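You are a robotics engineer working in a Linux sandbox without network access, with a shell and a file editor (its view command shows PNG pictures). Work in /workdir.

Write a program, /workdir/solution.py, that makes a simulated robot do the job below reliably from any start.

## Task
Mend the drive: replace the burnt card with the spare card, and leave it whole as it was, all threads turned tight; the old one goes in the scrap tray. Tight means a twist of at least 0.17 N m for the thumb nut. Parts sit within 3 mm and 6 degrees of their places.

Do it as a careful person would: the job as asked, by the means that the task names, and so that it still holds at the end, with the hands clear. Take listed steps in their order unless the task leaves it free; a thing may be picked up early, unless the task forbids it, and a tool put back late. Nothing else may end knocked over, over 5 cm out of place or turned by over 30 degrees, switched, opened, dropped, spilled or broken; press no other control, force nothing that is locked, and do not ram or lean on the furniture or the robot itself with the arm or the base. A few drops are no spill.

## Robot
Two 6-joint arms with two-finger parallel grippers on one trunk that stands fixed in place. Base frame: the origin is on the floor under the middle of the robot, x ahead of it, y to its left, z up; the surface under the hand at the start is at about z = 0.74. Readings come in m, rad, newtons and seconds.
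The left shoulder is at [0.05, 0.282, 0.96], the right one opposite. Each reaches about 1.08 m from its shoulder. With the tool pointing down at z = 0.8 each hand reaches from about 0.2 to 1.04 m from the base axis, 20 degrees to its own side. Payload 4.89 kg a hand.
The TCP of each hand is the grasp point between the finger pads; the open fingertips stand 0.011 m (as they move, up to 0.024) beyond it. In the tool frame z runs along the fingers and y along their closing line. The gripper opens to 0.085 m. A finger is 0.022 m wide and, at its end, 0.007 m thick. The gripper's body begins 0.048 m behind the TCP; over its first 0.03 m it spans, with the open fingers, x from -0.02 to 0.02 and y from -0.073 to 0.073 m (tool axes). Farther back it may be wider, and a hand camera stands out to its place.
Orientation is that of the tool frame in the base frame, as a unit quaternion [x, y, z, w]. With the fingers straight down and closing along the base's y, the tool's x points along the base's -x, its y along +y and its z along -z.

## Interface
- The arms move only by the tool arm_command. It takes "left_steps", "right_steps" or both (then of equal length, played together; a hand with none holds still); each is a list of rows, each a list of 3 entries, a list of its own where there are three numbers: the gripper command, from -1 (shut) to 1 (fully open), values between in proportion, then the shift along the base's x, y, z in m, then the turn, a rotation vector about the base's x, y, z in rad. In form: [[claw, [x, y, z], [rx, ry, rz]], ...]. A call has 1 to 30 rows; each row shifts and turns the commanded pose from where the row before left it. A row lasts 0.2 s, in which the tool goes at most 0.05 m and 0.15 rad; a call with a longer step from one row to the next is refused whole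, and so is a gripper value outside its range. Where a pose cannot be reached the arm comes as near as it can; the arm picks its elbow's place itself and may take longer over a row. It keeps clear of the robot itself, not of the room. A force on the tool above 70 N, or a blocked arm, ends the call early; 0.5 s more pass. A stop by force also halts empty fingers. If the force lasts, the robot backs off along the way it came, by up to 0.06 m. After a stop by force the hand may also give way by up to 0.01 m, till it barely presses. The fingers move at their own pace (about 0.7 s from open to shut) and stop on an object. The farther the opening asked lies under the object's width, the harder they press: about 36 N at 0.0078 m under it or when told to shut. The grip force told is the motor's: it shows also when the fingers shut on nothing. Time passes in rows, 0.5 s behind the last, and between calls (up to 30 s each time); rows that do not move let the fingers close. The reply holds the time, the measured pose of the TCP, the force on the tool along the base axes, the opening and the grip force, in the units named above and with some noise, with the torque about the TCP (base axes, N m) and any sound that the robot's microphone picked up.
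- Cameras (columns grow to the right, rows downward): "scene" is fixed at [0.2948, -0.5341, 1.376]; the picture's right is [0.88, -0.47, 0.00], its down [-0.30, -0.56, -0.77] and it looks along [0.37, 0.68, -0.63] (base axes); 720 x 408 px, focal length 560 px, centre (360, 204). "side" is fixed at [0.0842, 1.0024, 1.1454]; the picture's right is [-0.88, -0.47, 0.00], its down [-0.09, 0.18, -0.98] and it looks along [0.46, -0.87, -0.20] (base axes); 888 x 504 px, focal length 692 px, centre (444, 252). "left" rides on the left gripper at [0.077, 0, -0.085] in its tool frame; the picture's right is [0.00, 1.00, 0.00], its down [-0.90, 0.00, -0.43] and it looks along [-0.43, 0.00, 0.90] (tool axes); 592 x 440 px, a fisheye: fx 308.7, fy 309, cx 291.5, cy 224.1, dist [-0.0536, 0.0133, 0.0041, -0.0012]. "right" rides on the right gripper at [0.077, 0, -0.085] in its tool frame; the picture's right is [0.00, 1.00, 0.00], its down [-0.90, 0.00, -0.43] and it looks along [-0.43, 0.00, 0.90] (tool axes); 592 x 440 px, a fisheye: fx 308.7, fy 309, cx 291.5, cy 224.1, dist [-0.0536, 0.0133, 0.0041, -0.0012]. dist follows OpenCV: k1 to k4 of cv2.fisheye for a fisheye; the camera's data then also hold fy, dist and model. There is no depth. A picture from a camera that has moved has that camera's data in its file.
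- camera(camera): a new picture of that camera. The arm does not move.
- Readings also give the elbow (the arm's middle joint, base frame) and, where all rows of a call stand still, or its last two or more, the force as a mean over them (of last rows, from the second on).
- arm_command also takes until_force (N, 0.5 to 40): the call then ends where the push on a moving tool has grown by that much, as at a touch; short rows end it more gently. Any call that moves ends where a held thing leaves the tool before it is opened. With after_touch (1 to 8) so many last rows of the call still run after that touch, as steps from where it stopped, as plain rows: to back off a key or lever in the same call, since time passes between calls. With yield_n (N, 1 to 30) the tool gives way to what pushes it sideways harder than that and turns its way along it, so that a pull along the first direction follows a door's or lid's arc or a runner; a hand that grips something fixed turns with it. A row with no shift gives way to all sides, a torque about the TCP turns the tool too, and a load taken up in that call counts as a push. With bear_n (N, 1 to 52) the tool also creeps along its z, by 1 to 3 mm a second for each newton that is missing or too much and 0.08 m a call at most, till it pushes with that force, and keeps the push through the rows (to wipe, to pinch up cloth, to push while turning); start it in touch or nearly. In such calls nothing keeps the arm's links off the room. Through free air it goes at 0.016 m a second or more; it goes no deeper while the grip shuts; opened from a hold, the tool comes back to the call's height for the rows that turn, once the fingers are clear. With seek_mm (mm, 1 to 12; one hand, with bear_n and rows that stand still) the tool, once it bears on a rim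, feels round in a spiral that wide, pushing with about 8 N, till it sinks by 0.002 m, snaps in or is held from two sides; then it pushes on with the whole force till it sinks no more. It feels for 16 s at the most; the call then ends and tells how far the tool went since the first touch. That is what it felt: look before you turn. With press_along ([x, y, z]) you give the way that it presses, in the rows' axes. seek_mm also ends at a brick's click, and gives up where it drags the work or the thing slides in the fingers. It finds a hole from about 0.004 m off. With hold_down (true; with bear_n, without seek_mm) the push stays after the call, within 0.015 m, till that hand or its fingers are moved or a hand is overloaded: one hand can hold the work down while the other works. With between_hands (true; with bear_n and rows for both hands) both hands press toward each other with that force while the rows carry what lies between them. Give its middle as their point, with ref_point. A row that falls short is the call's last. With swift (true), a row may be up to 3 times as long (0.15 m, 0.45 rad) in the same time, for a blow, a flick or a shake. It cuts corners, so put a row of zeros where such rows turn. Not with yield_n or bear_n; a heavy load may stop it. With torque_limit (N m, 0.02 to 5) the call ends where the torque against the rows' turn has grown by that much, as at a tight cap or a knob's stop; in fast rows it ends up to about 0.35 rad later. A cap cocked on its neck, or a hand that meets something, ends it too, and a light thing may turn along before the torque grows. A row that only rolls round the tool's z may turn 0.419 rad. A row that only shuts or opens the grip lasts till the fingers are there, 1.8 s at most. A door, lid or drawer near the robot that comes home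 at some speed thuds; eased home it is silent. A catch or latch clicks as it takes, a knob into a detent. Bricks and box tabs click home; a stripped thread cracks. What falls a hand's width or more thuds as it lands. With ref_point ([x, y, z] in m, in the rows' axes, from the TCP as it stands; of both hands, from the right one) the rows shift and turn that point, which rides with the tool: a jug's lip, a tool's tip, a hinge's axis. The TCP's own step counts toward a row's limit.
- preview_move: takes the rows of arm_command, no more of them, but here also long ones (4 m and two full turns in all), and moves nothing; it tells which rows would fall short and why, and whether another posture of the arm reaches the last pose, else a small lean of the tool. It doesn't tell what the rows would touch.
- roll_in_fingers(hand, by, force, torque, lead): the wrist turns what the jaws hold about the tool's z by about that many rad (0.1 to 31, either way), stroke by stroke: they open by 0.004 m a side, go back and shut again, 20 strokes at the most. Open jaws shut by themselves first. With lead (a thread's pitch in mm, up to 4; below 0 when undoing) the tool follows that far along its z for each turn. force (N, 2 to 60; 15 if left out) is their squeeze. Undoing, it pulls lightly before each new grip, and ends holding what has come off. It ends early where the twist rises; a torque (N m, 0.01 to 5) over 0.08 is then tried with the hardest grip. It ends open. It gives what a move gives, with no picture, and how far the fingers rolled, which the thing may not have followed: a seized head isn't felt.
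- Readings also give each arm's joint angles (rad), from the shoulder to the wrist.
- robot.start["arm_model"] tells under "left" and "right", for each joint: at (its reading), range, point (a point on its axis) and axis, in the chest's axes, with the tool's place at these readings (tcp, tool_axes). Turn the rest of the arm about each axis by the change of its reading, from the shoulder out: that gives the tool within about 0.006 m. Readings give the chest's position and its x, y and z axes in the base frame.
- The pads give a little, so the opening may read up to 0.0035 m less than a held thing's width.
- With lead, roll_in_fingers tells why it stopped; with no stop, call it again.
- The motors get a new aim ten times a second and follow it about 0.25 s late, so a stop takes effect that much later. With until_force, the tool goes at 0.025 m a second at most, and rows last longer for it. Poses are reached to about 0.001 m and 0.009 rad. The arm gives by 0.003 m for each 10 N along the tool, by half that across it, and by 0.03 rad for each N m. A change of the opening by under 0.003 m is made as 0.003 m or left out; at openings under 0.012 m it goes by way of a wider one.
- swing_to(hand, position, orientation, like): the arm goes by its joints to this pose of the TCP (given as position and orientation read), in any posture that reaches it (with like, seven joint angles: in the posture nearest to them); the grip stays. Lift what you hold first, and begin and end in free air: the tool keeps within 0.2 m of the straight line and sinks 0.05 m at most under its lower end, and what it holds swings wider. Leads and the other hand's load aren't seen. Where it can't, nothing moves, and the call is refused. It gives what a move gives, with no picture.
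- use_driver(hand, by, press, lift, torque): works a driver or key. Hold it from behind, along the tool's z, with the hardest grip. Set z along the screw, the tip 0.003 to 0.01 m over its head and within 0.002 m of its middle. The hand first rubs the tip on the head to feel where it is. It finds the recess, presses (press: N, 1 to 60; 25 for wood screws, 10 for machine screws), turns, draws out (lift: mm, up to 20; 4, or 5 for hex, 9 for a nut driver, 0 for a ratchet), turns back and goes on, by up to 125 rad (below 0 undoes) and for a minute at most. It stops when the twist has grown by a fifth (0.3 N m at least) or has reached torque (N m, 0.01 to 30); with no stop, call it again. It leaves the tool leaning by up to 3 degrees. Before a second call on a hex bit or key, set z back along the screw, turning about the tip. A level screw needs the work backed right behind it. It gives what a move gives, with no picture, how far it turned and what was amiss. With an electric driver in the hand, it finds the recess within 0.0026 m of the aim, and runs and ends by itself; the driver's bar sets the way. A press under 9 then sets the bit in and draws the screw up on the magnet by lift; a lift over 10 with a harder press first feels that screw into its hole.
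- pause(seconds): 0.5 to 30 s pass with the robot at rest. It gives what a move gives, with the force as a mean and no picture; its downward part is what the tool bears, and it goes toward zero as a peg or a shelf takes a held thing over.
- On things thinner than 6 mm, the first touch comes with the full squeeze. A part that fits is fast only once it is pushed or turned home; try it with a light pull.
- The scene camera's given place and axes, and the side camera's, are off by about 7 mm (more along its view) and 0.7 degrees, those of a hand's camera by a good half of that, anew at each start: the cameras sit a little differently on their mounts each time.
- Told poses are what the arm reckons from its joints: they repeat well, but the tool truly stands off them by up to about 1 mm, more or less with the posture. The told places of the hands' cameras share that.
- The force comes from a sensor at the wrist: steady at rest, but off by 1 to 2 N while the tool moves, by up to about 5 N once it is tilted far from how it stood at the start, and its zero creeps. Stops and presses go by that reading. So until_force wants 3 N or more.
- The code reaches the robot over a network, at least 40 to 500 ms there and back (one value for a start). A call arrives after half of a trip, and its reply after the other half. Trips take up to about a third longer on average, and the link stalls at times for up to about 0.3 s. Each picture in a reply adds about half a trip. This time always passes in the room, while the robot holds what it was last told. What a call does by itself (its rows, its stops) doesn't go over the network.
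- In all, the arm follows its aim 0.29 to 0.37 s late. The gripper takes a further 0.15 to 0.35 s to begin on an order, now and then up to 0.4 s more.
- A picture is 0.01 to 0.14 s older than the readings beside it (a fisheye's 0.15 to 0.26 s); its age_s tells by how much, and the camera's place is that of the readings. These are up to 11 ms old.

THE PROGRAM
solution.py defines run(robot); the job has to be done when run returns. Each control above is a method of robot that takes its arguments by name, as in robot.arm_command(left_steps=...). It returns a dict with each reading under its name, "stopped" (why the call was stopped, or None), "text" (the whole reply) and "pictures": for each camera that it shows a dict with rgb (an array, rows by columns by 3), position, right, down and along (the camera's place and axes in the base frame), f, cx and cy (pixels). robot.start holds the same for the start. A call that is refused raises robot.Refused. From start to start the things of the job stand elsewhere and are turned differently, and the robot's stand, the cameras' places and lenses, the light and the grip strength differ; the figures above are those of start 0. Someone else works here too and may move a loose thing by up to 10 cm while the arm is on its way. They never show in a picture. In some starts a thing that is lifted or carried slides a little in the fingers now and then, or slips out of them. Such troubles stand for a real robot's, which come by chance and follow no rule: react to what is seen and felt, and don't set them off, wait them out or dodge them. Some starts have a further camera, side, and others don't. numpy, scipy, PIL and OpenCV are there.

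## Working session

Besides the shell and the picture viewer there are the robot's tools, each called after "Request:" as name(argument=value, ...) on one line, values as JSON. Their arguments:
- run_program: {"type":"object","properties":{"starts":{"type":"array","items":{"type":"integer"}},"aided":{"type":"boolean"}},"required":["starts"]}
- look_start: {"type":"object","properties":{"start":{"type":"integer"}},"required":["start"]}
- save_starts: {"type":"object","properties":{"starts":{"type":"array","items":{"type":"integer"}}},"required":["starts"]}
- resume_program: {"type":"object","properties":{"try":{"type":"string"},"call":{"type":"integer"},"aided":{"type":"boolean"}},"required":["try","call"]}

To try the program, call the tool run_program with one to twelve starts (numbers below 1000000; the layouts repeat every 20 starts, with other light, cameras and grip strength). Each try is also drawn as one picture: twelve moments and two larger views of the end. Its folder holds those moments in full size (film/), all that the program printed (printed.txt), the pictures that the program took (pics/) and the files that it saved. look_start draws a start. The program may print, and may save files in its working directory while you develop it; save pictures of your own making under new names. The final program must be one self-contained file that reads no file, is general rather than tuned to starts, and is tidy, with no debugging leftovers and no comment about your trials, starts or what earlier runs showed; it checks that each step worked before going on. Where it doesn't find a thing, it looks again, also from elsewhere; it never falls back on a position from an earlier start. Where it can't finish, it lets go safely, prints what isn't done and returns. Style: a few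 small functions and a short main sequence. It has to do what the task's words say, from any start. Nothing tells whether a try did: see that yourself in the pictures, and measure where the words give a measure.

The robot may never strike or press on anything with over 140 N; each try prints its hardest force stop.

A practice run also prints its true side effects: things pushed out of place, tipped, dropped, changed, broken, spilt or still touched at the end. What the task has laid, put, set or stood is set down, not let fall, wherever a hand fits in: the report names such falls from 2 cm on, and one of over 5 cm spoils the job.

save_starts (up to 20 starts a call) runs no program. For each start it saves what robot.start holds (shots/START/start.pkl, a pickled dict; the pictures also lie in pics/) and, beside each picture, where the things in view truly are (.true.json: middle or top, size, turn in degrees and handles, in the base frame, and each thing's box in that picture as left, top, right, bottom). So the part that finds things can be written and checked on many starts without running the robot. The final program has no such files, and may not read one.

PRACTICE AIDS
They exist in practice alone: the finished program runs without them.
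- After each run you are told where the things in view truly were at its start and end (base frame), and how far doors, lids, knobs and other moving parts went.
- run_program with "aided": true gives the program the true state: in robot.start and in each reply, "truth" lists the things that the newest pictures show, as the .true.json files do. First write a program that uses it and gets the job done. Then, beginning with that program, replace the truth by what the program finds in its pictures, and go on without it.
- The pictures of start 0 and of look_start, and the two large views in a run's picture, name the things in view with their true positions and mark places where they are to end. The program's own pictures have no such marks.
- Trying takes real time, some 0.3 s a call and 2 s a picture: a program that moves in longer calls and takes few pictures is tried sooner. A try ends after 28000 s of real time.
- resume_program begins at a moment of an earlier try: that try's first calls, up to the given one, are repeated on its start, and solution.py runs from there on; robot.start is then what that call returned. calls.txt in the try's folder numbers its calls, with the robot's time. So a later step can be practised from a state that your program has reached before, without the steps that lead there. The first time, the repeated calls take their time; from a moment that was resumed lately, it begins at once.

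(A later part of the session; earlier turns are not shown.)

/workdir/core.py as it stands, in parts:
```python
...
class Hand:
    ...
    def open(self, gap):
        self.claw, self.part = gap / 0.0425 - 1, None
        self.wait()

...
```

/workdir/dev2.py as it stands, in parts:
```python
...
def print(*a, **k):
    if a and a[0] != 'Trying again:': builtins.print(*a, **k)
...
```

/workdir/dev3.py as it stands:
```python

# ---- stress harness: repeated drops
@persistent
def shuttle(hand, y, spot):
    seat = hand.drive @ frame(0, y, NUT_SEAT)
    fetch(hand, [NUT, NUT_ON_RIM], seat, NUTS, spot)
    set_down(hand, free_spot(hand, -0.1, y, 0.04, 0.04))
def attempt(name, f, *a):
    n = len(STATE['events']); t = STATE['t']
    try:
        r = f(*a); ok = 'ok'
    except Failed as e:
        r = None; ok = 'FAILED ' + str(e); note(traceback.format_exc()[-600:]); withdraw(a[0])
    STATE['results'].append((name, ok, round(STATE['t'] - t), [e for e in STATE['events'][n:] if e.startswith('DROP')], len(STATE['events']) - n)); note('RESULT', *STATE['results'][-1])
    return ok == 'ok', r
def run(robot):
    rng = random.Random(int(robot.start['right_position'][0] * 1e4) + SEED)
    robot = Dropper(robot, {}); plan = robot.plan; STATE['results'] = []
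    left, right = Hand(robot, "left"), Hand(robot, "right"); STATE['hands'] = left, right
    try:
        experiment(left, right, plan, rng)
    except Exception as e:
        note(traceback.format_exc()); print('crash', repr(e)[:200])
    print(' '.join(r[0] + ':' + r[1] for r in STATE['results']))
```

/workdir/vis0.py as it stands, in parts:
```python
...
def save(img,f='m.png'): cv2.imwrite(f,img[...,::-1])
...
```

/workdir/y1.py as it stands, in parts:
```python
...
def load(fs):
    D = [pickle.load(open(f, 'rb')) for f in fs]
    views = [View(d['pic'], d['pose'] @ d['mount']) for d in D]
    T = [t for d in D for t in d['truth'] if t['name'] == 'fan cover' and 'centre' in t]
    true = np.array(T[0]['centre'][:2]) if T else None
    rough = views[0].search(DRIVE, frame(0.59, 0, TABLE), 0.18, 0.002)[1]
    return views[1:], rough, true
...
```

Request:
run_program(starts=[180,181,182,183,184,185,186,187,188,189,190,191])

```text
start 180: the program ran to its end; ended at 1010 s after 546 calls; force stops 0; side effects: none; picture: runs/047_start180/film.png
truly, at the start (base frame, m): fan cover middle [0.609, 0.0, 0.82], turned -90.0 degrees; red card middle [0.604, 0.069, 0.78], turned -90.0 degrees; red card middle [0.604, 0.023, 0.78], turned -90.0 degrees; red card middle [0.604, -0.023, 0.78], turned -90.0 degrees; spare card middle [0.689, -0.154, 0.77], turned -103.0 degrees; thumb nut middle [0.609, 0.11, 0.82], turned -90.0 degrees; thumb nut middle [0.609, -0.11, 0.82], turned -90.0 degrees; burnt card middle [0.604, -0.069, 0.78], turned -90.0 degrees; scrap tray top [0.695, 0.143, 0.744], turned 94.0 degrees; card holder middle [0.694, -0.155, 0.751], turned -103.0 degrees; scrap tray middle [0.695, 0.143, 0.754], turned 94.0 degrees
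truly, at the end (base frame, m): fan cover middle [0.609, 0.0, 0.82], turned -90.0 degrees; red card middle [0.604, 0.069, 0.78], turned -90.0 degrees; red card middle [0.604, 0.023, 0.78], turned -90.0 degrees; red card middle [0.604, -0.023, 0.78], turned -90.0 degrees; spare card middle [0.604, -0.069, 0.78], turned -90.0 degrees; thumb nut middle [0.609, 0.11, 0.82], turned -162.0 degrees; thumb nut middle [0.609, -0.11, 0.82], turned -175.0 degrees; burnt card middle [0.693, 0.145, 0.75], turned -176.0 degrees; scrap tray top [0.695, 0.143, 0.744], turned 94.0 degrees
Trying again: the fingers did not close on the fan cover.

start 181: the program ran to its end; ended at 1200 s after 528 calls; force stops 0; side effects: none; picture: runs/047_start181/film.png
truly, at the start (base frame, m): fan cover middle [0.609, 0.1, 0.82], turned -90.0 degrees; red card middle [0.604, 0.169, 0.78], turned -90.0 degrees; red card middle [0.604, 0.123, 0.78], turned -90.0 degrees; red card middle [0.604, 0.077, 0.78], turned -90.0 degrees; spare card middle [0.492, -0.074, 0.77], turned -115.0 degrees; thumb nut middle [0.609, 0.21, 0.82], turned -90.0 degrees; thumb nut middle [0.609, -0.01, 0.82], turned -90.0 degrees; burnt card middle [0.604, 0.031, 0.78], turned -90.0 degrees; scrap tray top [0.651, 0.291, 0.744], turned -38.0 degrees; scrap tray middle [0.651, 0.291, 0.754], turned -38.0 degrees; card holder middle [0.497, -0.076, 0.751], turned -115.0 degrees
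truly, at the end (base frame, m): fan cover middle [0.609, 0.101, 0.82], turned -90.0 degrees; red card middle [0.604, 0.169, 0.78], turned -90.0 degrees; red card middle [0.604, 0.123, 0.78], turned -90.0 degrees; red card middle [0.604, 0.077, 0.78], turned -90.0 degrees; spare card middle [0.604, 0.031, 0.78], turned -90.0 degrees; thumb nut middle [0.609, 0.21, 0.82], turned -177.0 degrees; thumb nut middle [0.609, -0.01, 0.82], turned -177.0 degrees; burnt card middle [0.65, 0.294, 0.75], turned -178.0 degrees; scrap tray top [0.651, 0.291, 0.744], turned -38.0 degrees; scrap tray middle [0.651, 0.291, 0.754], turned -38.0 degrees

start 182: the program ran to its end; ended at 1136 s after 572 calls; force stops 0; side effects: none; picture: runs/047_start182/film.png
truly, at the start (base frame, m): fan cover middle [0.709, 0.0, 0.82], turned -90.0 degrees; red card middle [0.704, 0.069, 0.78], turned -90.0 degrees; red card middle [0.704, 0.023, 0.78], turned -90.0 degrees; red card middle [0.704, -0.023, 0.78], turned -90.0 degrees; spare card middle [0.605, -0.144, 0.77], turned -91.0 degrees; thumb nut middle [0.709, 0.11, 0.82], turned -90.0 degrees; thumb nut middle [0.709, -0.11, 0.82], turned -90.0 degrees; burnt card middle [0.704, -0.069, 0.78], turned -90.0 degrees; scrap tray top [0.694, 0.23, 0.744], turned -90.0 degrees; card holder middle [0.61, -0.144, 0.751], turned -91.0 degrees; scrap tray middle [0.694, 0.23, 0.754], turned -90.0 degrees; leaflet middle [0.888, -0.046, 0.873], turned -89.0 degrees
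truly, at the end (base frame, m): fan cover middle [0.709, 0.0, 0.82], turned -90.0 degrees; red card middle [0.704, 0.069, 0.78], turned -90.0 degrees; red card middle [0.704, 0.023, 0.78], turned -90.0 degrees; red card middle [0.704, -0.023, 0.78], turned -90.0 degrees; spare card middle [0.704, -0.069, 0.78], turned -90.0 degrees; thumb nut middle [0.709, 0.11, 0.82], turned -176.0 degrees; thumb nut middle [0.709, -0.11, 0.82], turned 138.0 degrees; burnt card middle [0.69, 0.236, 0.75], turned 178.0 degrees; scrap tray top [0.694, 0.23, 0.744], turned -90.0 degrees; scrap tray middle [0.694, 0.23, 0.754], turned -90.0 degrees
Trying again: the fingers did not close on the thumb nut.
Trying again: something is in the way of the right hand.

start 183: the program ran to its end; ended at 1123 s after 602 calls; force stops 0; side effects: none; picture: runs/047_start183/film.png
truly, at the start (base frame, m): fan cover middle [0.659, 0.05, 0.82], turned -90.0 degrees; red card middle [0.654, 0.119, 0.78], turned -90.0 degrees; red card middle [0.654, 0.073, 0.78], turned -90.0 degrees; red card middle [0.654, 0.027, 0.78], turned -90.0 degrees; spare card middle [0.541, -0.106, 0.77], turned -59.0 degrees; thumb nut middle [0.659, 0.16, 0.82], turned -90.0 degrees; thumb nut middle [0.659, -0.06, 0.82], turned -90.0 degrees; burnt card middle [0.654, -0.019, 0.78], turned -90.0 degrees; scrap tray top [0.677, 0.248, 0.744], turned 88.0 degrees; scrap tray middle [0.677, 0.248, 0.754], turned 88.0 degrees; card holder middle [0.546, -0.103, 0.751], turned -59.0 degrees; leaflet middle [0.881, -0.026, 0.873], turned -89.0 degrees
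truly, at the end (base frame, m): fan cover middle [0.66, 0.051, 0.82], turned -90.0 degrees; red card middle [0.654, 0.119, 0.78], turned -90.0 degrees; red card middle [0.654, 0.073, 0.78], turned -90.0 degrees; red card middle [0.654, 0.027, 0.78], turned -90.0 degrees; spare card middle [0.654, -0.019, 0.78], turned -90.0 degrees; thumb nut middle [0.659, 0.16, 0.82], turned -169.0 degrees; thumb nut middle [0.659, -0.06, 0.82], turned 86.0 degrees; burnt card middle [0.675, 0.249, 0.75], turned -176.0 degrees; scrap tray top [0.677, 0.248, 0.744], turned 88.0 degrees; scrap tray middle [0.677, 0.248, 0.754], turned 88.0 degrees
Trying again: the thumb nut slipped out of the fingers.
Trying again: the fingers did not close on the thumb nut.

start 184: the program ran to its end; ended at 1047 s after 528 calls; force stops 0; side effects: none; picture: runs/047_start184/film.png
truly, at the start (base frame, m): fan cover middle [0.659, 0.0, 0.82], turned -90.0 degrees; red card middle [0.654, 0.069, 0.78], turned -90.0 degrees; red card middle [0.654, 0.023, 0.78], turned -90.0 degrees; red card middle [0.654, -0.023, 0.78], turned -90.0 degrees; spare card middle [0.615, -0.207, 0.77], turned -91.0 degrees; thumb nut middle [0.659, 0.11, 0.82], turned -90.0 degrees; thumb nut middle [0.659, -0.11, 0.82], turned -90.0 degrees; burnt card middle [0.654, -0.069, 0.78], turned -90.0 degrees; scrap tray top [0.644, 0.23, 0.744], turned -90.0 degrees; card holder middle [0.621, -0.207, 0.751], turned -91.0 degrees; scrap tray middle [0.644, 0.23, 0.754], turned -90.0 degrees
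truly, at the end (base frame, m): fan cover middle [0.658, 0.001, 0.82], turned -90.0 degrees; red card middle [0.654, 0.069, 0.78], turned -90.0 degrees; red card middle [0.654, 0.023, 0.78], turned -90.0 degrees; red card middle [0.654, -0.023, 0.78], turned -90.0 degrees; spare card middle [0.655, -0.069, 0.78], turned -90.0 degrees; thumb nut middle [0.659, 0.11, 0.82], turned -176.0 degrees; thumb nut middle [0.659, -0.11, 0.82], turned -176.0 degrees; burnt card middle [0.645, 0.235, 0.75], turned -174.0 degrees; scrap tray top [0.644, 0.23, 0.744], turned -90.0 degrees; scrap tray middle [0.644, 0.23, 0.754], turned -90.0 degrees; card holder middle [0.62, -0.207, 0.751], turned -91.0 degrees

start 185: the program ran to its end; ended at 1025 s after 527 calls; force stops 0; side effects: none; picture: runs/047_start185/film.png
truly, at the start (base frame, m): fan cover middle [0.609, -0.05, 0.82], turned -90.0 degrees; red card middle [0.604, 0.019, 0.78], turned -90.0 degrees; red card middle [0.604, -0.027, 0.78], turned -90.0 degrees; red card middle [0.604, -0.073, 0.78], turned -90.0 degrees; spare card middle [0.654, -0.268, 0.77], turned -94.0 degrees; thumb nut middle [0.609, 0.06, 0.82], turned -90.0 degrees; thumb nut middle [0.609, -0.16, 0.82], turned -90.0 degrees; burnt card middle [0.604, -0.119, 0.78], turned -90.0 degrees; scrap tray top [0.594, 0.18, 0.744], turned -90.0 degrees; scrap tray middle [0.594, 0.18, 0.754], turned -90.0 degrees; card holder middle [0.659, -0.268, 0.751], turned -94.0 degrees; leaflet middle [0.84, -0.111, 0.873], turned -83.0 degrees
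truly, at the end (base frame, m): fan cover middle [0.609, -0.05, 0.82], turned -90.0 degrees; red card middle [0.604, 0.019, 0.78], turned -90.0 degrees; red card middle [0.604, -0.027, 0.78], turned -90.0 degrees; red card middle [0.604, -0.073, 0.78], turned -90.0 degrees; spare card middle [0.605, -0.119, 0.78], turned -90.0 degrees; thumb nut middle [0.609, 0.06, 0.82], turned -168.0 degrees; thumb nut middle [0.609, -0.16, 0.82], turned -177.0 degrees; burnt card middle [0.592, 0.185, 0.75], turned 177.0 degrees; scrap tray top [0.594, 0.18, 0.744], turned -90.0 degrees; card holder middle [0.659, -0.268, 0.751], turned -94.0 degrees; scrap tray middle [0.594, 0.18, 0.754], turned -90.0 degrees

start 186: the program ran to its end; ended at 1109 s after 555 calls; force stops 0; side effects: none; picture: runs/047_start186/film.png
truly, at the start (base frame, m): fan cover middle [0.609, 0.0, 0.82], turned -90.0 degrees; red card middle [0.604, 0.069, 0.78], turned -90.0 degrees; red card middle [0.604, 0.023, 0.78], turned -90.0 degrees; red card middle [0.604, -0.023, 0.78], turned -90.0 degrees; spare card middle [0.72, -0.182, 0.77], turned -66.0 degrees; thumb nut middle [0.609, 0.11, 0.82], turned -90.0 degrees; thumb nut middle [0.609, -0.11, 0.82], turned -90.0 degrees; burnt card middle [0.604, -0.069, 0.78], turned -90.0 degrees; scrap tray top [0.594, 0.23, 0.744], turned -90.0 degrees; scrap tray middle [0.594, 0.23, 0.754], turned -90.0 degrees; card holder middle [0.725, -0.18, 0.751], turned -66.0 degrees
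truly, at the end (base frame, m): fan cover middle [0.609, 0.0, 0.82], turned -90.0 degrees; red card middle [0.604, 0.069, 0.78], turned -90.0 degrees; red card middle [0.604, 0.023, 0.78], turned -90.0 degrees; red card middle [0.604, -0.023, 0.78], turned -90.0 degrees; spare card middle [0.604, -0.069, 0.78], turned -90.0 degrees; thumb nut middle [0.609, 0.11, 0.82], turned -174.0 degrees; thumb nut middle [0.609, -0.11, 0.82], turned -177.0 degrees; burnt card middle [0.593, 0.234, 0.75], turned 180.0 degrees; scrap tray top [0.594, 0.23, 0.744], turned -90.0 degrees; scrap tray middle [0.594, 0.23, 0.754], turned -90.0 degrees

start 187: the program ran to its end; ended at 878 s after 410 calls; force stops 0; side effects: none; picture: runs/047_start187/film.png
truly, at the start (base frame, m): fan cover middle [0.609, 0.0, 0.82], turned -90.0 degrees; red card middle [0.604, 0.069, 0.78], turned -90.0 degrees; red card middle [0.604, 0.023, 0.78], turned -90.0 degrees; red card middle [0.604, -0.023, 0.78], turned -90.0 degrees; spare card middle [0.51, -0.179, 0.77], turned -59.0 degrees; thumb nut middle [0.609, 0.11, 0.82], turned -90.0 degrees; thumb nut middle [0.609, -0.11, 0.82], turned -90.0 degrees; burnt card middle [0.604, -0.069, 0.78], turned -90.0 degrees; scrap tray top [0.617, 0.203, 0.744], turned 158.0 degrees; scrap tray middle [0.617, 0.203, 0.754], turned 158.0 degrees; card holder middle [0.515, -0.176, 0.751], turned -59.0 degrees
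truly, at the end (base frame, m): fan cover middle [0.609, 0.0, 0.82], turned -90.0 degrees; red card middle [0.604, 0.069, 0.78], turned -90.0 degrees; red card middle [0.604, 0.023, 0.78], turned -90.0 degrees; red card middle [0.604, -0.023, 0.78], turned -90.0 degrees; spare card middle [0.51, -0.179, 0.77], turned -59.0 degrees; thumb nut middle [0.592, 0.087, 0.825], turned -104.0 degrees; thumb nut middle [0.509, -0.097, 0.746], turned -149.0 degrees; burnt card middle [0.604, -0.069, 0.78], turned -90.0 degrees; scrap tray top [0.617, 0.203, 0.744], turned 158.0 degrees; card holder middle [0.515, -0.176, 0.751], turned -59.0 degrees; scrap tray middle [0.617, 0.203, 0.754], turned 158.0 degrees
Trying again: the thumb nut slipped out of the fingers.
Stopped: the thumb nut is not found. Not done: open the drive, scrap the burnt card, plug in the spare, put the cover on, tighten the nuts.

start 188: the program ran to its end; ended at 1037 s after 525 calls; force stops 0; side effects: none; picture: runs/047_start188/film.png
truly, at the start (base frame, m): fan cover middle [0.609, -0.05, 0.82], turned -90.0 degrees; red card middle [0.604, 0.019, 0.78], turned -90.0 degrees; red card middle [0.604, -0.027, 0.78], turned -90.0 degrees; red card middle [0.604, -0.073, 0.78], turned -90.0 degrees; spare card middle [0.625, -0.234, 0.77], turned -92.0 degrees; thumb nut middle [0.609, 0.06, 0.82], turned -90.0 degrees; thumb nut middle [0.609, -0.16, 0.82], turned -90.0 degrees; burnt card middle [0.604, -0.119, 0.78], turned -90.0 degrees; scrap tray top [0.614, 0.145, 0.744], turned -164.0 degrees; scrap tray middle [0.614, 0.145, 0.754], turned -164.0 degrees; card holder middle [0.63, -0.234, 0.751], turned -92.0 degrees; leaflet middle [0.901, -0.043,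 0.873], turned -75.0 degrees
truly, at the end (base frame, m): fan cover middle [0.609, -0.05, 0.82], turned -90.0 degrees; red card middle [0.604, 0.019, 0.78], turned -90.0 degrees; red card middle [0.604, -0.027, 0.78], turned -90.0 degrees; red card middle [0.604, -0.073, 0.78], turned -90.0 degrees; spare card middle [0.603, -0.118, 0.78], turned -90.0 degrees; thumb nut middle [0.609, 0.06, 0.82], turned -176.0 degrees; thumb nut middle [0.609, -0.16, 0.82], turned -174.0 degrees; burnt card middle [0.613, 0.15, 0.75], turned 179.0 degrees; scrap tray top [0.614, 0.145, 0.744], turned -164.0 degrees; card holder middle [0.63, -0.234, 0.751], turned -92.0 degrees

start 189: the program ran to its end; ended at 1323 s after 616 calls; force stops 0; side effects: none; picture: runs/047_start189/film.png
truly, at the start (base frame, m): fan cover middle [0.559, -0.05, 0.82], turned -90.0 degrees; red card middle [0.554, 0.019, 0.78], turned -90.0 degrees; red card middle [0.554, -0.027, 0.78], turned -90.0 degrees; red card middle [0.554, -0.073, 0.78], turned -90.0 degrees; spare card middle [0.423, -0.173, 0.77], turned -98.0 degrees; thumb nut middle [0.559, 0.06, 0.82], turned -90.0 degrees; thumb nut middle [0.559, -0.16, 0.82], turned -90.0 degrees; burnt card middle [0.554, -0.119, 0.78], turned -90.0 degrees; scrap tray top [0.544, 0.18, 0.744], turned -90.0 degrees; scrap tray middle [0.544, 0.18, 0.754], turned -90.0 degrees; leaflet middle [0.784, -0.022, 0.873], turned -107.0 degrees
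truly, at the end (base frame, m): fan cover middle [0.559, -0.05, 0.82], turned -90.0 degrees; red card middle [0.554, 0.019, 0.78], turned -90.0 degrees; red card middle [0.554, -0.027, 0.78], turned -90.0 degrees; red card middle [0.554, -0.073, 0.78], turned -90.0 degrees; spare card middle [0.553, -0.119, 0.78], turned -90.0 degrees; thumb nut middle [0.559, 0.06, 0.82], turned 102.0 degrees; thumb nut middle [0.559, -0.16, 0.82], turned 28.0 degrees; burnt card middle [0.536, 0.185, 0.75], turned -173.0 degrees; scrap tray top [0.544, 0.18, 0.744], turned -90.0 degrees; scrap tray middle [0.544, 0.18, 0.754], turned -90.0 degrees; card holder middle [0.428, -0.174, 0.751], turned -98.0 degrees
Trying again: the thumb nut slipped out of the fingers.
Trying again: the thumb nut had to be set upright.
Trying again: the fingers did not close on the thumb nut.

start 190: the program ran to its end; ended at 1137 s after 525 calls; force stops 0; side effects: none; picture: runs/047_start190/film.png
truly, at the start (base frame, m): fan cover middle [0.609, -0.05, 0.82], turned -90.0 degrees; red card middle [0.604, 0.019, 0.78], turned -90.0 degrees; red card middle [0.604, -0.027, 0.78], turned -90.0 degrees; red card middle [0.604, -0.073, 0.78], turned -90.0 degrees; spare card middle [0.453, -0.271, 0.77], turned -111.0 degrees; thumb nut middle [0.609, 0.06, 0.82], turned -90.0 degrees; thumb nut middle [0.609, -0.16, 0.82], turned -90.0 degrees; burnt card middle [0.604, -0.119, 0.78], turned -90.0 degrees; scrap tray top [0.65, 0.138, 0.744], turned -15.0 degrees; scrap tray middle [0.65, 0.138, 0.754], turned -15.0 degrees; card holder middle [0.458, -0.273, 0.751], turned -111.0 degrees
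truly, at the end (base frame, m): fan cover middle [0.609, -0.05, 0.82], turned -90.0 degrees; red card middle [0.604, 0.019, 0.78], turned -90.0 degrees; red card middle [0.604, -0.027, 0.78], turned -90.0 degrees; red card middle [0.604, -0.073, 0.78], turned -90.0 degrees; spare card middle [0.604, -0.119, 0.78], turned -90.0 degrees; thumb nut middle [0.609, 0.06, 0.82], turned -173.0 degrees; thumb nut middle [0.609, -0.16, 0.82], turned -170.0 degrees; burnt card middle [0.654, 0.144, 0.75], turned 174.0 degrees; scrap tray top [0.65, 0.138, 0.744], turned -15.0 degrees; card holder middle [0.458, -0.273, 0.751], turned -111.0 degrees

start 191: the program ran to its end; ended at 1559 s after 681 calls; force stops 0; side effects: none; picture: runs/047_start191/film.png
truly, at the start (base frame, m): fan cover middle [0.609, 0.0, 0.82], turned -90.0 degrees; red card middle [0.604, 0.069, 0.78], turned -90.0 degrees; red card middle [0.604, 0.023, 0.78], turned -90.0 degrees; red card middle [0.604, -0.023, 0.78], turned -90.0 degrees; spare card middle [0.592, -0.222, 0.77], turned -85.0 degrees; thumb nut middle [0.609, 0.11, 0.82], turned -90.0 degrees; thumb nut middle [0.609, -0.11, 0.82], turned -90.0 degrees; burnt card middle [0.604, -0.069, 0.78], turned -90.0 degrees; scrap tray top [0.594, 0.23, 0.744], turned -90.0 degrees; scrap tray middle [0.594, 0.23, 0.754], turned -90.0 degrees; card holder middle [0.598, -0.222, 0.751], turned -85.0 degrees; leaflet middle [0.853, 0.125, 0.873], turned -92.0 degrees
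truly, at the end (base frame, m): fan cover middle [0.609, 0.0, 0.82], turned -90.0 degrees; red card middle [0.604, 0.069, 0.78], turned -90.0 degrees; red card middle [0.604, 0.023, 0.78], turned -90.0 degrees; red card middle [0.604, -0.023, 0.78], turned -90.0 degrees; spare card middle [0.603, -0.069, 0.78], turned -90.0 degrees; thumb nut middle [0.609, 0.11, 0.82], turned -168.0 degrees; thumb nut middle [0.609, -0.11, 0.82], turned -171.0 degrees; burnt card middle [0.59, 0.235, 0.75], turned 175.0 degrees; scrap tray top [0.594, 0.23, 0.744], turned -90.0 degrees; scrap tray middle [0.594, 0.23, 0.754], turned -90.0 degrees; card holder middle [0.606, -0.227, 0.751], turned -93.0 degrees
Trying again: the spare card slipped out of the fingers.
Trying again: the spare card slipped out of the fingers.
Trying again: the spare card had to be set upright.
Trying again: the fan cover slipped out of the fingers.
```

View /workdir/runs/047_start187/film.png

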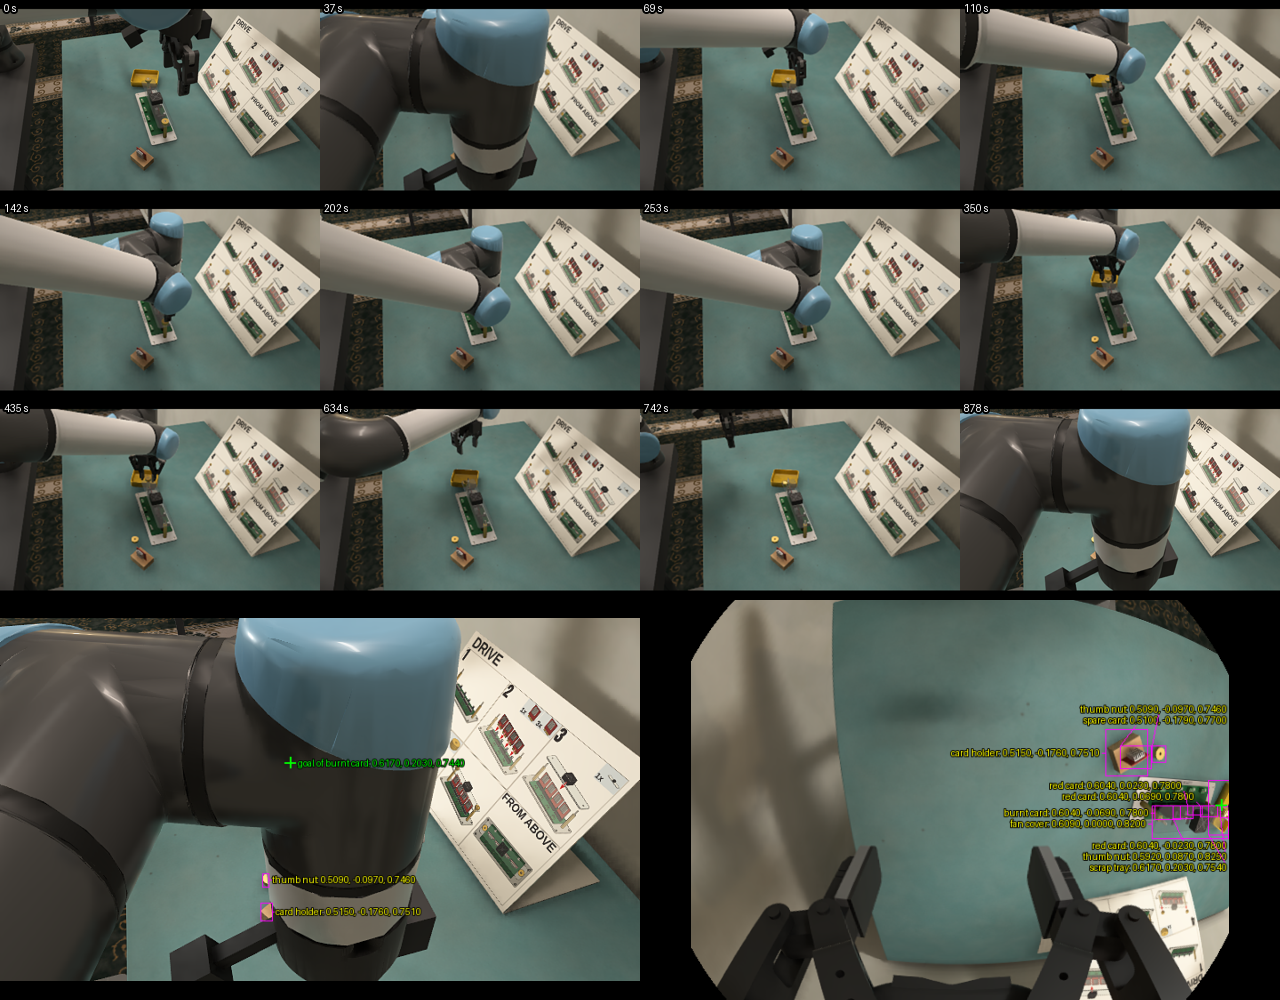

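```bash
cd /workdir && ls runs/047_start187 runs/047_start187/film; ls runs/047_start187/pics/*.png | wc -l; ls runs/047_start187/pics/*.png | xargs -n1 basename | tr '\n' ' '; echo; head -c 600 runs/047_start187/calls.txt; ls
```

```text
runs/047_start187:
calls.txt
film
film.png
pics
printed.txt
solution.py

runs/047_start187/film:
00_0s.png
01_37s.png
02_69s.png
03_110s.png
04_142s.png
05_202s.png
06_253s.png
07_350s.png
08_435s.png
09_634s.png
10_742s.png
11_878s.png
68
000_left.png 000_right.png 000_scene.png 000_side.png 007_left.png 012_left.png 017_left.png 022_left.png 027_left.png 032_left.png 045_right.png 050_right.png 055_right.png 060_right.png 065_right.png 070_right.png 080_right.png 086_right.png 091_right.png 096_right.png 183_right.png 188_right.png 193_right.png 197_right.png 274_right.png 279_right.png 284_right.png 288_right.png 293_right.png 297_right.png 301_right.png 305_right.png 310_right.png 314_right.png 318_right.png 323_right.png 327_right.png 331_right.png 335_right.png 340_right.png 344_right.png 348_right.png 352_right.png 357_right.png 361_right.png 365_right.png 370_right.png 374_right.png 378_right.png 383_right.png 387_right.png 391_right.png 395_right.png 400_right.png 404_right.png 408_right.png 412_right.png 416_right.png 420_right.png 424_right.png 429_right.png 433_right.png 437_right.png 441_right.png 445_right.png 450_right.png 454_right.png 458_right.png 
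1 2.6 s arm_command
2 3.7 s arm_command
3 6.4 s arm_command
4 7.5 s arm_command
5 8.6 s arm_command
6 8.8 s camera
7 12.7 s arm_command
8 13.8 s arm_command
9 14.9 s arm_command
10 15.1 s camera
11 18.7 s arm_command
12 19.8 s arm_command
13 20.9 s arm_command
14 21.1 s camera
15 24.7 s arm_command
16 26.6 s arm_command
17 27.7 s arm_command
18 27.9 s camera
19 31.5 s arm_command
20 32.6 s arm_command
21 33.7 s arm_command
22 33.9 s camera
23 37.5 s arm_command
24 39.4 s arm_command
25 40.5 s arm_command
26 40.7 s camera
27 46.4 s arm_command
28 48.3 s arm_command
29 50.1 s arm_command
30 53.2build.sh
core.py
core_v1.py
core_v2.py
core_v3.py
core_v4.py
core_v5.py
dev1.py
dev2.py
dev3.py
e_all.py
e_rim.py
e_tight.py
exp.py
lib0.py
m.png
m1.png
m2.png
mont.py
mounts.pkl
pics
res.sh
runs
seq.py
shots
show.py
sol_keep.py
solution.py
start0
stress.sh
summ.py
t1.py
t2.py
t3.py
t4.py
t5.py
t6.py
t7.py
t8.py
t9.py
u1.py
u2.py
u3.py
u4.py
u5.py
u6.py
u7.py
u8.py
u9.py
v1.py
v2.py
v3.py
v4.py
vis.py
vis0.py
w1.py
w2.py
w3.py
w4.py
w5.py
w6.py
x1.py
x2.py
y1.pkl
y1.py
y2.py
y3.py
y4.py
```

```bash
cd /workdir && python - <<'E'
from PIL import Image
d='runs/047_start187/pics/'
ims=[Image.open(d+f'{n}_right.png') for n in ('279','284','288','293')]
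w,h=ims[0].size
m=Image.new('RGB',(2*w,2*h))
for k,i in enumerate(ims): m.paste(i,((k%2)*w,(k//2)*h))
m.save('m.png')
E
sed -n 228,262p runs/047_start187/calls.txt; cat res.sh build.sh stress.sh; cat e_rim.py | head -80
```

```text
228 438.0 s arm_command
229 439.7 s arm_command
230 441.4 s arm_command
231 445.3 s arm_command
232 446.4 s arm_command
233 447.5 s arm_command
234 447.7 s camera
235 449.7 s arm_command
236 452.4 s arm_command
237 453.5 s arm_command
238 454.6 s arm_command
239 454.8 s camera
240 459.2 s arm_command
241 460.3 s arm_command
242 461.4 s arm_command
243 461.6 s camera
244 464.4 s arm_command
245 465.5 s arm_command
246 466.6 s arm_command
247 466.8 s camera
248 481.6 s arm_command
249 482.7 s arm_command
250 483.8 s arm_command
251 484.0 s camera
252 486.8 s arm_command
253 487.9 s arm_command
254 489.0 s arm_command
255 489.2 s camera
256 493.6 s arm_command
257 494.7 s arm_command
258 495.8 s arm_command
259 496.0 s camera
260 498.8 s arm_command
261 499.9 s arm_command
262 501.0 s arm_command
for f in runs/$1*/log.txt; do echo -n "${f:14:3} "; grep -h "RESULT" $f | sed 's/.*RESULT //; s/DROP [a-z_]* [0-9.]* //; s/[][(),'"'"']//g; s/nut_//; s/FAILED [a-z ]*/FAIL /; s/ ok / /' | cut -c1-60 | paste -sd'|'; done
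#!/bin/bash
# build.sh SEED PLAN
cd /workdir; (cat core.py; echo "SEED = ${1:-0}; PLAN = ${2:-{\}}"; cat dev2.py) > solution.py; python -c "import solution; print(solution.PLAN)"; rm -f log.txt
#!/bin/bash
# stress.sh EXPERIMENT SEED
cd /workdir; (cat core.py; echo "SEED = ${2:-0}; PLAN = {}"; cat dev2.py dev3.py $1) > solution.py; python -c "import solution; print('built')"; rm -f log.txt
def stage(hand, rng, y):
    """stand the parked nut on its rim against something, then put it on its stud"""
    spot = lay_out(hand, *locate(hand, NUTS, hand.drive @ frame(-0.1, y)))
    tip_up(hand, NUT, NUT_WIDTH, spot @ frame(-0.0118), 0.007); set_down(hand, spot @ frame(-0.0118))
    rim = spot @ frame(-0.0118 - 0.0085, yaw=pi)
    grip = rim @ frame(-0.002, 0.007, 0.031, pi / 2)
    if abs(yaw_of(grip)) > pi / 2: grip = grip @ frame(yaw=pi)
    close_on(hand, NUT_ON_RIM, 0.013, grip, rim)
    kind = rng.choice(['plate', 'plate', 'holder', 'tray', 'free'])
    if kind == 'plate': wall, d = hand.drive @ frame(-0.0522, rng.uniform(-0.12, 0.12), 0, pi), 0.0105
    elif kind == 'free': wall, d = hand.drive @ frame(-0.13, rng.uniform(-0.05, 0.15), 0, rng.uniform(2, 4)), 0.0
    else:
        t = nearest(np.zeros(3), ({'holder': 'card holder', 'tray': 'scrap tray'}[kind],)) or nearest(np.zeros(3), ('card holder', 'scrap tray'))
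        half = (0.03, 0.022) if t['name'] == 'card holder' else (0.056, 0.046)
        sides = [frame(*t['centre'][:2], hand.table, np.radians(t['yaw']) + k * pi / 2) @ frame(half[k % 2]) for k in range(4)]
        wall, d = min(sides, key=lambda w: w[0, 0]), 0.0135
    opts = [wall @ frame(d, 0, 0, s * pi / 2) for s in (1, -1)]
    target = max(opts, key=lambda p: (inv(wall) @ p @ inv(hand.held))[0, 3])
    if abs(yaw_of(target @ inv(hand.held))) > 2.2: target = opts[0] if target is opts[1] else opts[1]; target = wall @ frame(0.007) @ inv(wall) @ target
    set_down(hand, target); event('DROP staged 0', kind)
    return target
def experiment(left, right, plan, rng):
    left.retire(); calibrate(right); hand = right
    take_off_nut(hand, STUDS[0])
    for k in range(3):
        hand.look(hand.drive @ frame(-0.06, 0, 0.3))
        ok, target = attempt('stage', stage, hand, rng, STUDS[0])
        if not ok: return
        ok, _ = attempt('shuttle', shuttle, hand, STUDS[0], target @ frame(z=0), )
        if not ok: return
```

View /workdir/m.png

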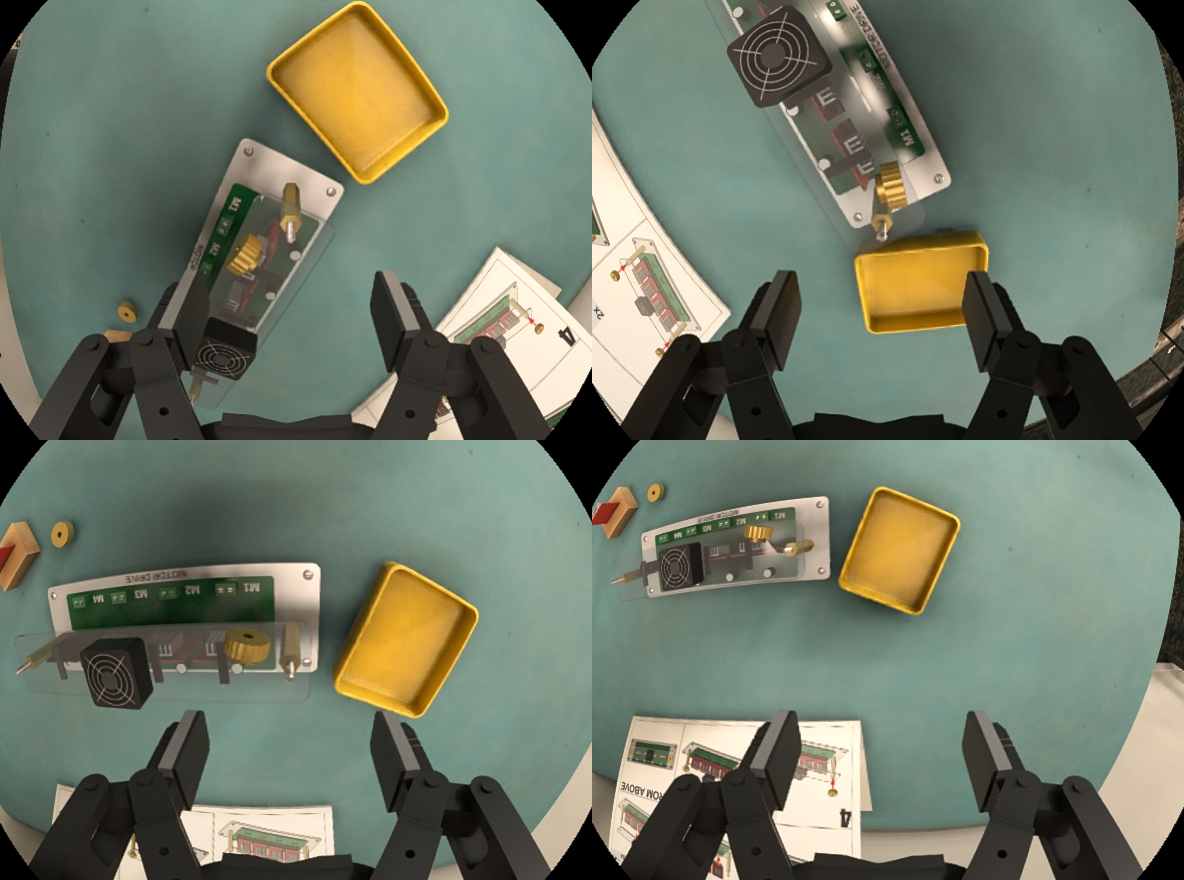

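```bash
cd /workdir && cat y4.py | head -70; echo ------; cat dev2.py | head -120; echo -----; cat dev3.py | head -120
```

```text
from y1 import *
def one(fs):
    d = pickle.load(open(fs[0], 'rb')); v = View(d['pic'], d['pose'] @ d['mount']); near = frame(0.59, 0, TABLE)
    yaws, sc = v.agreement(DRIVE, near, 0.18, 0.002); P = grid_on(near, 90, 0.002); m = sc.max(0); i, j = np.unravel_index(m.argmax(), m.shape)
    far = norm(P - P[i, j], axis=2) > 0.05
    return m.max(), m[far].max(), fs[0]
if __name__ == '__main__':
    with Pool() as pool: R = sorted(pool.map(one, list(sets())))
    for r in R[:8]: print('%.2f %.2f %s' % r)
    print('false', np.percentile([r[1] for r in R], [50, 90, 100]))
------

# ---- development harness
import pickle, sys, traceback, time, random
np.set_printoptions(suppress=True, linewidth=200, precision=2)
import builtins
def print(*a, **k):
    if a and a[0] != 'Trying again:': builtins.print(*a, **k)
LOG = open('log.txt', 'w'); STATE = {'n': 0, 'truth': [], 't': 0, 'events': []}
def note(*a):
    print(round(STATE['t']), *a, file=LOG, flush=True)
def event(*a):
    note('EVENT', *a); STATE['events'].append(' '.join(map(str, a)))
LOOSE = ('thumb nut', 'fan cover', 'spare card', 'burnt card', 'card holder', 'scrap tray')
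def nearest(p, names=LOOSE):
    T = [t for t in STATE['truth'] if t['name'] in names and 'centre' in t]
    return min(T, key=lambda t: norm(np.array(t['centre']) - p)) if T else None
def snap(self, tag):
    r = self.robot.camera(camera=self.name); pic = r['pictures'][self.name]
    v = View(pic, self.pose @ self.mount); STATE['truth'] = r.get('truth') or []
    tag = '%03d_%s_%s' % (STATE['n'], self.name[0], tag); STATE['n'] += 1
    pickle.dump(dict(pic=pic, pose=self.pose, mount=self.mount, truth=STATE['truth'], drive=self.drive), open(tag + '.pkl', 'wb'))
    return v
def look(self, pose):
    excess = 1 - np.clip(apart(pose, self.shoulder), *REACH) / apart(pose, self.shoulder)
    self.travel(frame(*excess * (self.shoulder - pose)[:2, 3]) @ pose); self.wait()
    return snap(self, sys._getframe(1).f_code.co_name.strip('<>') if sys._getframe(1).f_code.co_name != '<listcomp>' else sys._getframe(2).f_code.co_name)
Hand.look = look
_play = Hand.play
def play(self, steps, **o):
    try:
        return _play(self, steps, **o)
    finally:
        STATE['t'] = self.reply['time']
        if self.reply.get('heard'): note('heard', self.reply['heard'])
        if self.reply['stopped'] and not o: note('STOPPED', self.reply['stopped'])
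        if ('until_force' in o or 'bear_n' in o) and (self.reply['stopped'] or o.get('until_force') != 6):
            note('   ', [f.name for f in traceback.extract_stack() if f.name not in ('move', 'feel', 'wait', 'g', 'play')][-1], list(o.values()), bool(self.reply['stopped']), np.round((inv(self.drive) @ self.pose)[:3, 3] * 1000, 1), self.read('wrist_force'))
Hand.play = play
_init = Again.__init__
def init(self, *a):
    _init(self, *a); event(round(STATE['t']), *a)
Again.__init__ = init
def mm(a, b): return np.round(np.r_[difference(a, b)] * 1000, 1)
def wrap(name, after):
    f = globals()[name]
    def g(*a, **k):
        t = time.process_time(); r = f(*a, **k); after(r, time.process_time() - t, *a); return r
    globals()[name] = g
def a_inspect(r, dt, hand, parts, near):
    fits = STATE.pop('fits', []); t = nearest((r[1] if r else near)[:3, 3]); t = t and (t['name'], t['centre'], t['yaw'], t['tilt'])
    if r: part, P = r; sh = max(f[0] for f in fits if f[2] is part)
    else: sh, P, part = max(fits, key=itemgetter(0))
    k = ([n for n, p in globals().items() if p is part] + [part.name + str(part.grips and part.grips[0][1])])[0]
    note('inspect' if r else 'rejected', STATE['n'], k, np.round(P[:3, 3] * 1000, 1), round(np.degrees(yaw_of(P)), 1), 'tilt', round(np.degrees(np.arccos(min(1, P[2, 2])))), round(float(sh), 2), round(dt, 1), t)
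wrap('inspect', a_inspect)
wrap('fit', lambda r, dt, *a: STATE.setdefault('fits', []).append((r[0], r[1], a[1])))
wrap('calibrate', lambda r, dt, h: note('calibrated', np.round(h.drive[:3, 3] * 1000, 1), round(yaw_of(h.drive), 4), round(STATE.pop('fits')[-1][0], 2), round(dt, 1)))
wrap('redness', lambda r, dt, h: note('redness', r))
wrap('check_tray', lambda r, dt, *a: note('check_tray', r[1]))
wrap('tighten', lambda r, dt, h: note('tighten', r, round(SWING - yaw_of(h.pose), 2), h.read('wrist_torque')[2], h.read('grasp_force')))
def a_insert(r, dt, hand, seat, *a):
    note('inserted', hand.part.name, mm(seat, hand.pose @ hand.held))
wrap('insert', a_insert)
_search = View.search
def search(self, part, near, span, cell, skip=()):
    r = _search(self, part, near, span, cell, skip)
    if span > 0.05: note('search', STATE['n'], part.name, round(float(r[0]), 2), np.round(r[1][:2, 3] * 1000))
    return r
View.search = search
_move = Hand.move
def move(self, *t, **o):
    try: return _move(self, *t, **o)
    except Failed as e:
        if not isinstance(e, Again): note('MOVE FAILED', self.pose[:3, 3], t[-1][:3, 3], yaw_of(t[-1]), self.read('joint angles'), self.reply['text'][-200:].replace(chr(10), ' '))
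        raise
Hand.move = move
class Dropper:
    """opens the fingers once on the way, to test the recovery"""
    def __init__(self, robot, plan):
        self.__dict__.update(robot=robot, plan=plan, left=None, path=0.0)
    def __getattr__(self, n): return getattr(self.robot, n)
    def arm_command(self, **k):
        key = 'left_steps' if 'left_steps' in k else 'right_steps'; hand = STATE['hands'][key == 'right_steps']; rows = k[key]
        fn = [f.name for f in traceback.extract_stack()]
        phase = [p for p in self.plan if p in fn]
        if not hand.part or not phase or 'unscrew' in fn or 'screw' in fn: 
            self.path = 0.0; return self.robot.arm_command(**k)
        for i, r in enumerate(rows):
            self.path += norm(r[1])
            if self.path > self.plan[phase[0]] and len(k) == 1:
                d = self.plan.pop(phase[0]); i = max(0, i - 1); claw = (hand.width + 0.02) / 0.0425 - 1
                rep = self.robot.arm_command(**{key: rows[:i] + [[claw, r[1], r[2]] for r in rows[i:i + 3]]})
                hand.reply = rep = self.robot.arm_command(**{key: [[claw, [0, 0, 0], [0, 0, 0]]] * 5 + [[claw, [0, 0, 0.015], [0, 0, 0]]] * 3 + [[-1, [0, 0, 0], [0, 0, 0]]] * 6})
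                hand.robot = self.robot; snap(hand, 'dropped'); hand.robot = self
                name = {'scrap_card': 'burnt card', 'plug_spare': 'spare card'}.get(phase[0], hand.part.name)
                t = nearest(hand.pose[:3, 3] - [0, 0, 0.1], (name,))
                event('DROP', phase[0], round(d, 3), t and (np.round(apply(inv(hand.drive), np.array(t['centre'])) * 1000).astype(int).tolist(), t['tilt']))
                return rep
        return self.robot.arm_command(**k)
def make_plan(robot):
    rng = random.Random(int(robot.start['right_position'][0] * 1e4) + SEED)
    return {p: rng.uniform(*r) for p, r in PLAN.items()}
def run(robot):
    robot = Dropper(robot, make_plan(robot))
    left, right = Hand(robot, "left"), Hand(robot, "right"); STATE['hands'] = left, right
    try:
        mend(left, right, [0] * 9); right.retire(); print('done', round(STATE['t']), STATE['events'])
    except Exception as e:
        note(traceback.format_exc()); print('Not done:', repr(e)[:200], round(STATE['t']), STATE['events'])
_insert = insert
def insert(hand, seat, lead_in, force, depth=None):
    if hand.part is COVER:
        hand.travel(up(seat @ inv(hand.held), lead_in + 0.014)); hand.wait(); snap(hand, 'over')
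        t = nearest(hand.pose[:3, 3], ('fan cover',)); note('OVER', np.round(seat[:3, 3], 4), round(yaw_of(seat), 4), 'believed', np.round((hand.pose @ hand.held)[:3, 3] * 1000, 1), 'true', t and (t['centre'], t['yaw'], t['tilt']), 'gap', hand.read('finger_gap'))
    return _insert(hand, seat, lead_in, force, depth)
-----

# ---- stress harness: repeated drops
@persistent
def shuttle(hand, y, spot):
    seat = hand.drive @ frame(0, y, NUT_SEAT)
    fetch(hand, [NUT, NUT_ON_RIM], seat, NUTS, spot)
    set_down(hand, free_spot(hand, -0.1, y, 0.04, 0.04))
def attempt(name, f, *a):
    n = len(STATE['events']); t = STATE['t']
    try:
        r = f(*a); ok = 'ok'
    except Failed as e:
        r = None; ok = 'FAILED ' + str(e); note(traceback.format_exc()[-600:]); withdraw(a[0])
    STATE['results'].append((name, ok, round(STATE['t'] - t), [e for e in STATE['events'][n:] if e.startswith('DROP')], len(STATE['events']) - n)); note('RESULT', *STATE['results'][-1])
    return ok == 'ok', r
def run(robot):
    rng = random.Random(int(robot.start['right_position'][0] * 1e4) + SEED)
    robot = Dropper(robot, {}); plan = robot.plan; STATE['results'] = []
    left, right = Hand(robot, "left"), Hand(robot, "right"); STATE['hands'] = left, right
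    try:
        experiment(left, right, plan, rng)
    except Exception as e:
        note(traceback.format_exc()); print('crash', repr(e)[:200])
    print(' '.join(r[0] + ':' + r[1] for r in STATE['results']))
```

```bash
cd /workdir && python - <<'E'
import json,glob
f=sorted(glob.glob('shots/*/pics/000_scene.true.json'))[0]
d=json.load(open(f))
for t in (d if isinstance(d,list) else d.get('things',d)):
    print({k:v for k,v in t.items() if k!='box'})
E
ls runs/047_start187/pics | sed -n 1,12p; cat runs/047_start187/pics/279_right.json
```

```text
{'name': 'fan cover', 'centre': [0.609, 0.0, 0.82], 'size': [0.244, 0.052, 0.027], 'yaw': -90.0, 'tilt': 0, 'foot_top_z': [0.806, 0.833]}
{'name': 'red card', 'centre': [0.604, 0.069, 0.78], 'size': [0.04, 0.012, 0.052], 'yaw': -90.0, 'tilt': 0, 'foot_top_z': [0.755, 0.806]}
{'name': 'red card', 'centre': [0.604, 0.023, 0.78], 'size': [0.04, 0.012, 0.052], 'yaw': -90.0, 'tilt': 0, 'foot_top_z': [0.755, 0.806]}
{'name': 'red card', 'centre': [0.604, -0.023, 0.78], 'size': [0.04, 0.012, 0.052], 'yaw': -90.0, 'tilt': 0, 'foot_top_z': [0.755, 0.806]}
{'name': 'spare card', 'centre': [0.689, -0.154, 0.77], 'size': [0.04, 0.012, 0.052], 'yaw': -103.0, 'tilt': 1, 'foot_top_z': [0.744, 0.795]}
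{'name': 'thumb nut', 'centre': [0.609, 0.11, 0.82], 'size': [0.024, 0.024, 0.013], 'yaw': -90.0, 'tilt': 0, 'foot_top_z': [0.813, 0.826]}
{'name': 'thumb nut', 'centre': [0.609, -0.11, 0.82], 'size': [0.024, 0.024, 0.013], 'yaw': -90.0, 'tilt': 0, 'foot_top_z': [0.813, 0.826]}
{'name': 'burnt card', 'centre': [0.604, -0.069, 0.78], 'size': [0.04, 0.012, 0.052], 'yaw': -90.0, 'tilt': 0, 'foot_top_z': [0.755, 0.806]}
{'name': 'scrap tray', 'top': [0.695, 0.143, 0.744], 'size': [0.104, 0.084], 'yaw': 94.0}
{'name': 'scrap tray', 'centre': [0.695, 0.143, 0.754], 'size': [0.11, 0.09, 0.028], 'yaw': 94.0, 'tilt': 0, 'foot_top_z': [0.74, 0.768]}
{'name': 'card holder', 'centre': [0.694, -0.155, 0.751], 'size': [0.06, 0.044, 0.022], 'yaw': -103.0, 'tilt': 0, 'foot_top_z': [0.74, 0.762]}
{'name': 'leaflet', 'centre': [0.925, 0.055, 0.873], 'size': [0.42, 0.193, 0.265], 'yaw': -88.0, 'tilt': 0, 'foot_top_z': [0.74, 1.005]}
000_left.json
000_left.png
000_right.json
000_right.png
000_scene.json
000_scene.png
000_side.json
000_side.png
007_left.json
007_left.png
012_left.json
012_left.png
{"position": [0.5729, 0.1791, 0.9744], "right": [0.8886, 0.4586, 0.0], "down": [0.4148, -0.8039, 0.4263], "along": [0.1956, -0.3787, -0.9046], "f": 308.7, "cx": 291.5, "cy": 224.1, "fy": 309.0, "dist": [-0.0536, 0.0133, 0.0041, -0.0012], "model": "fisheye", "age_s": 0.176}
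```

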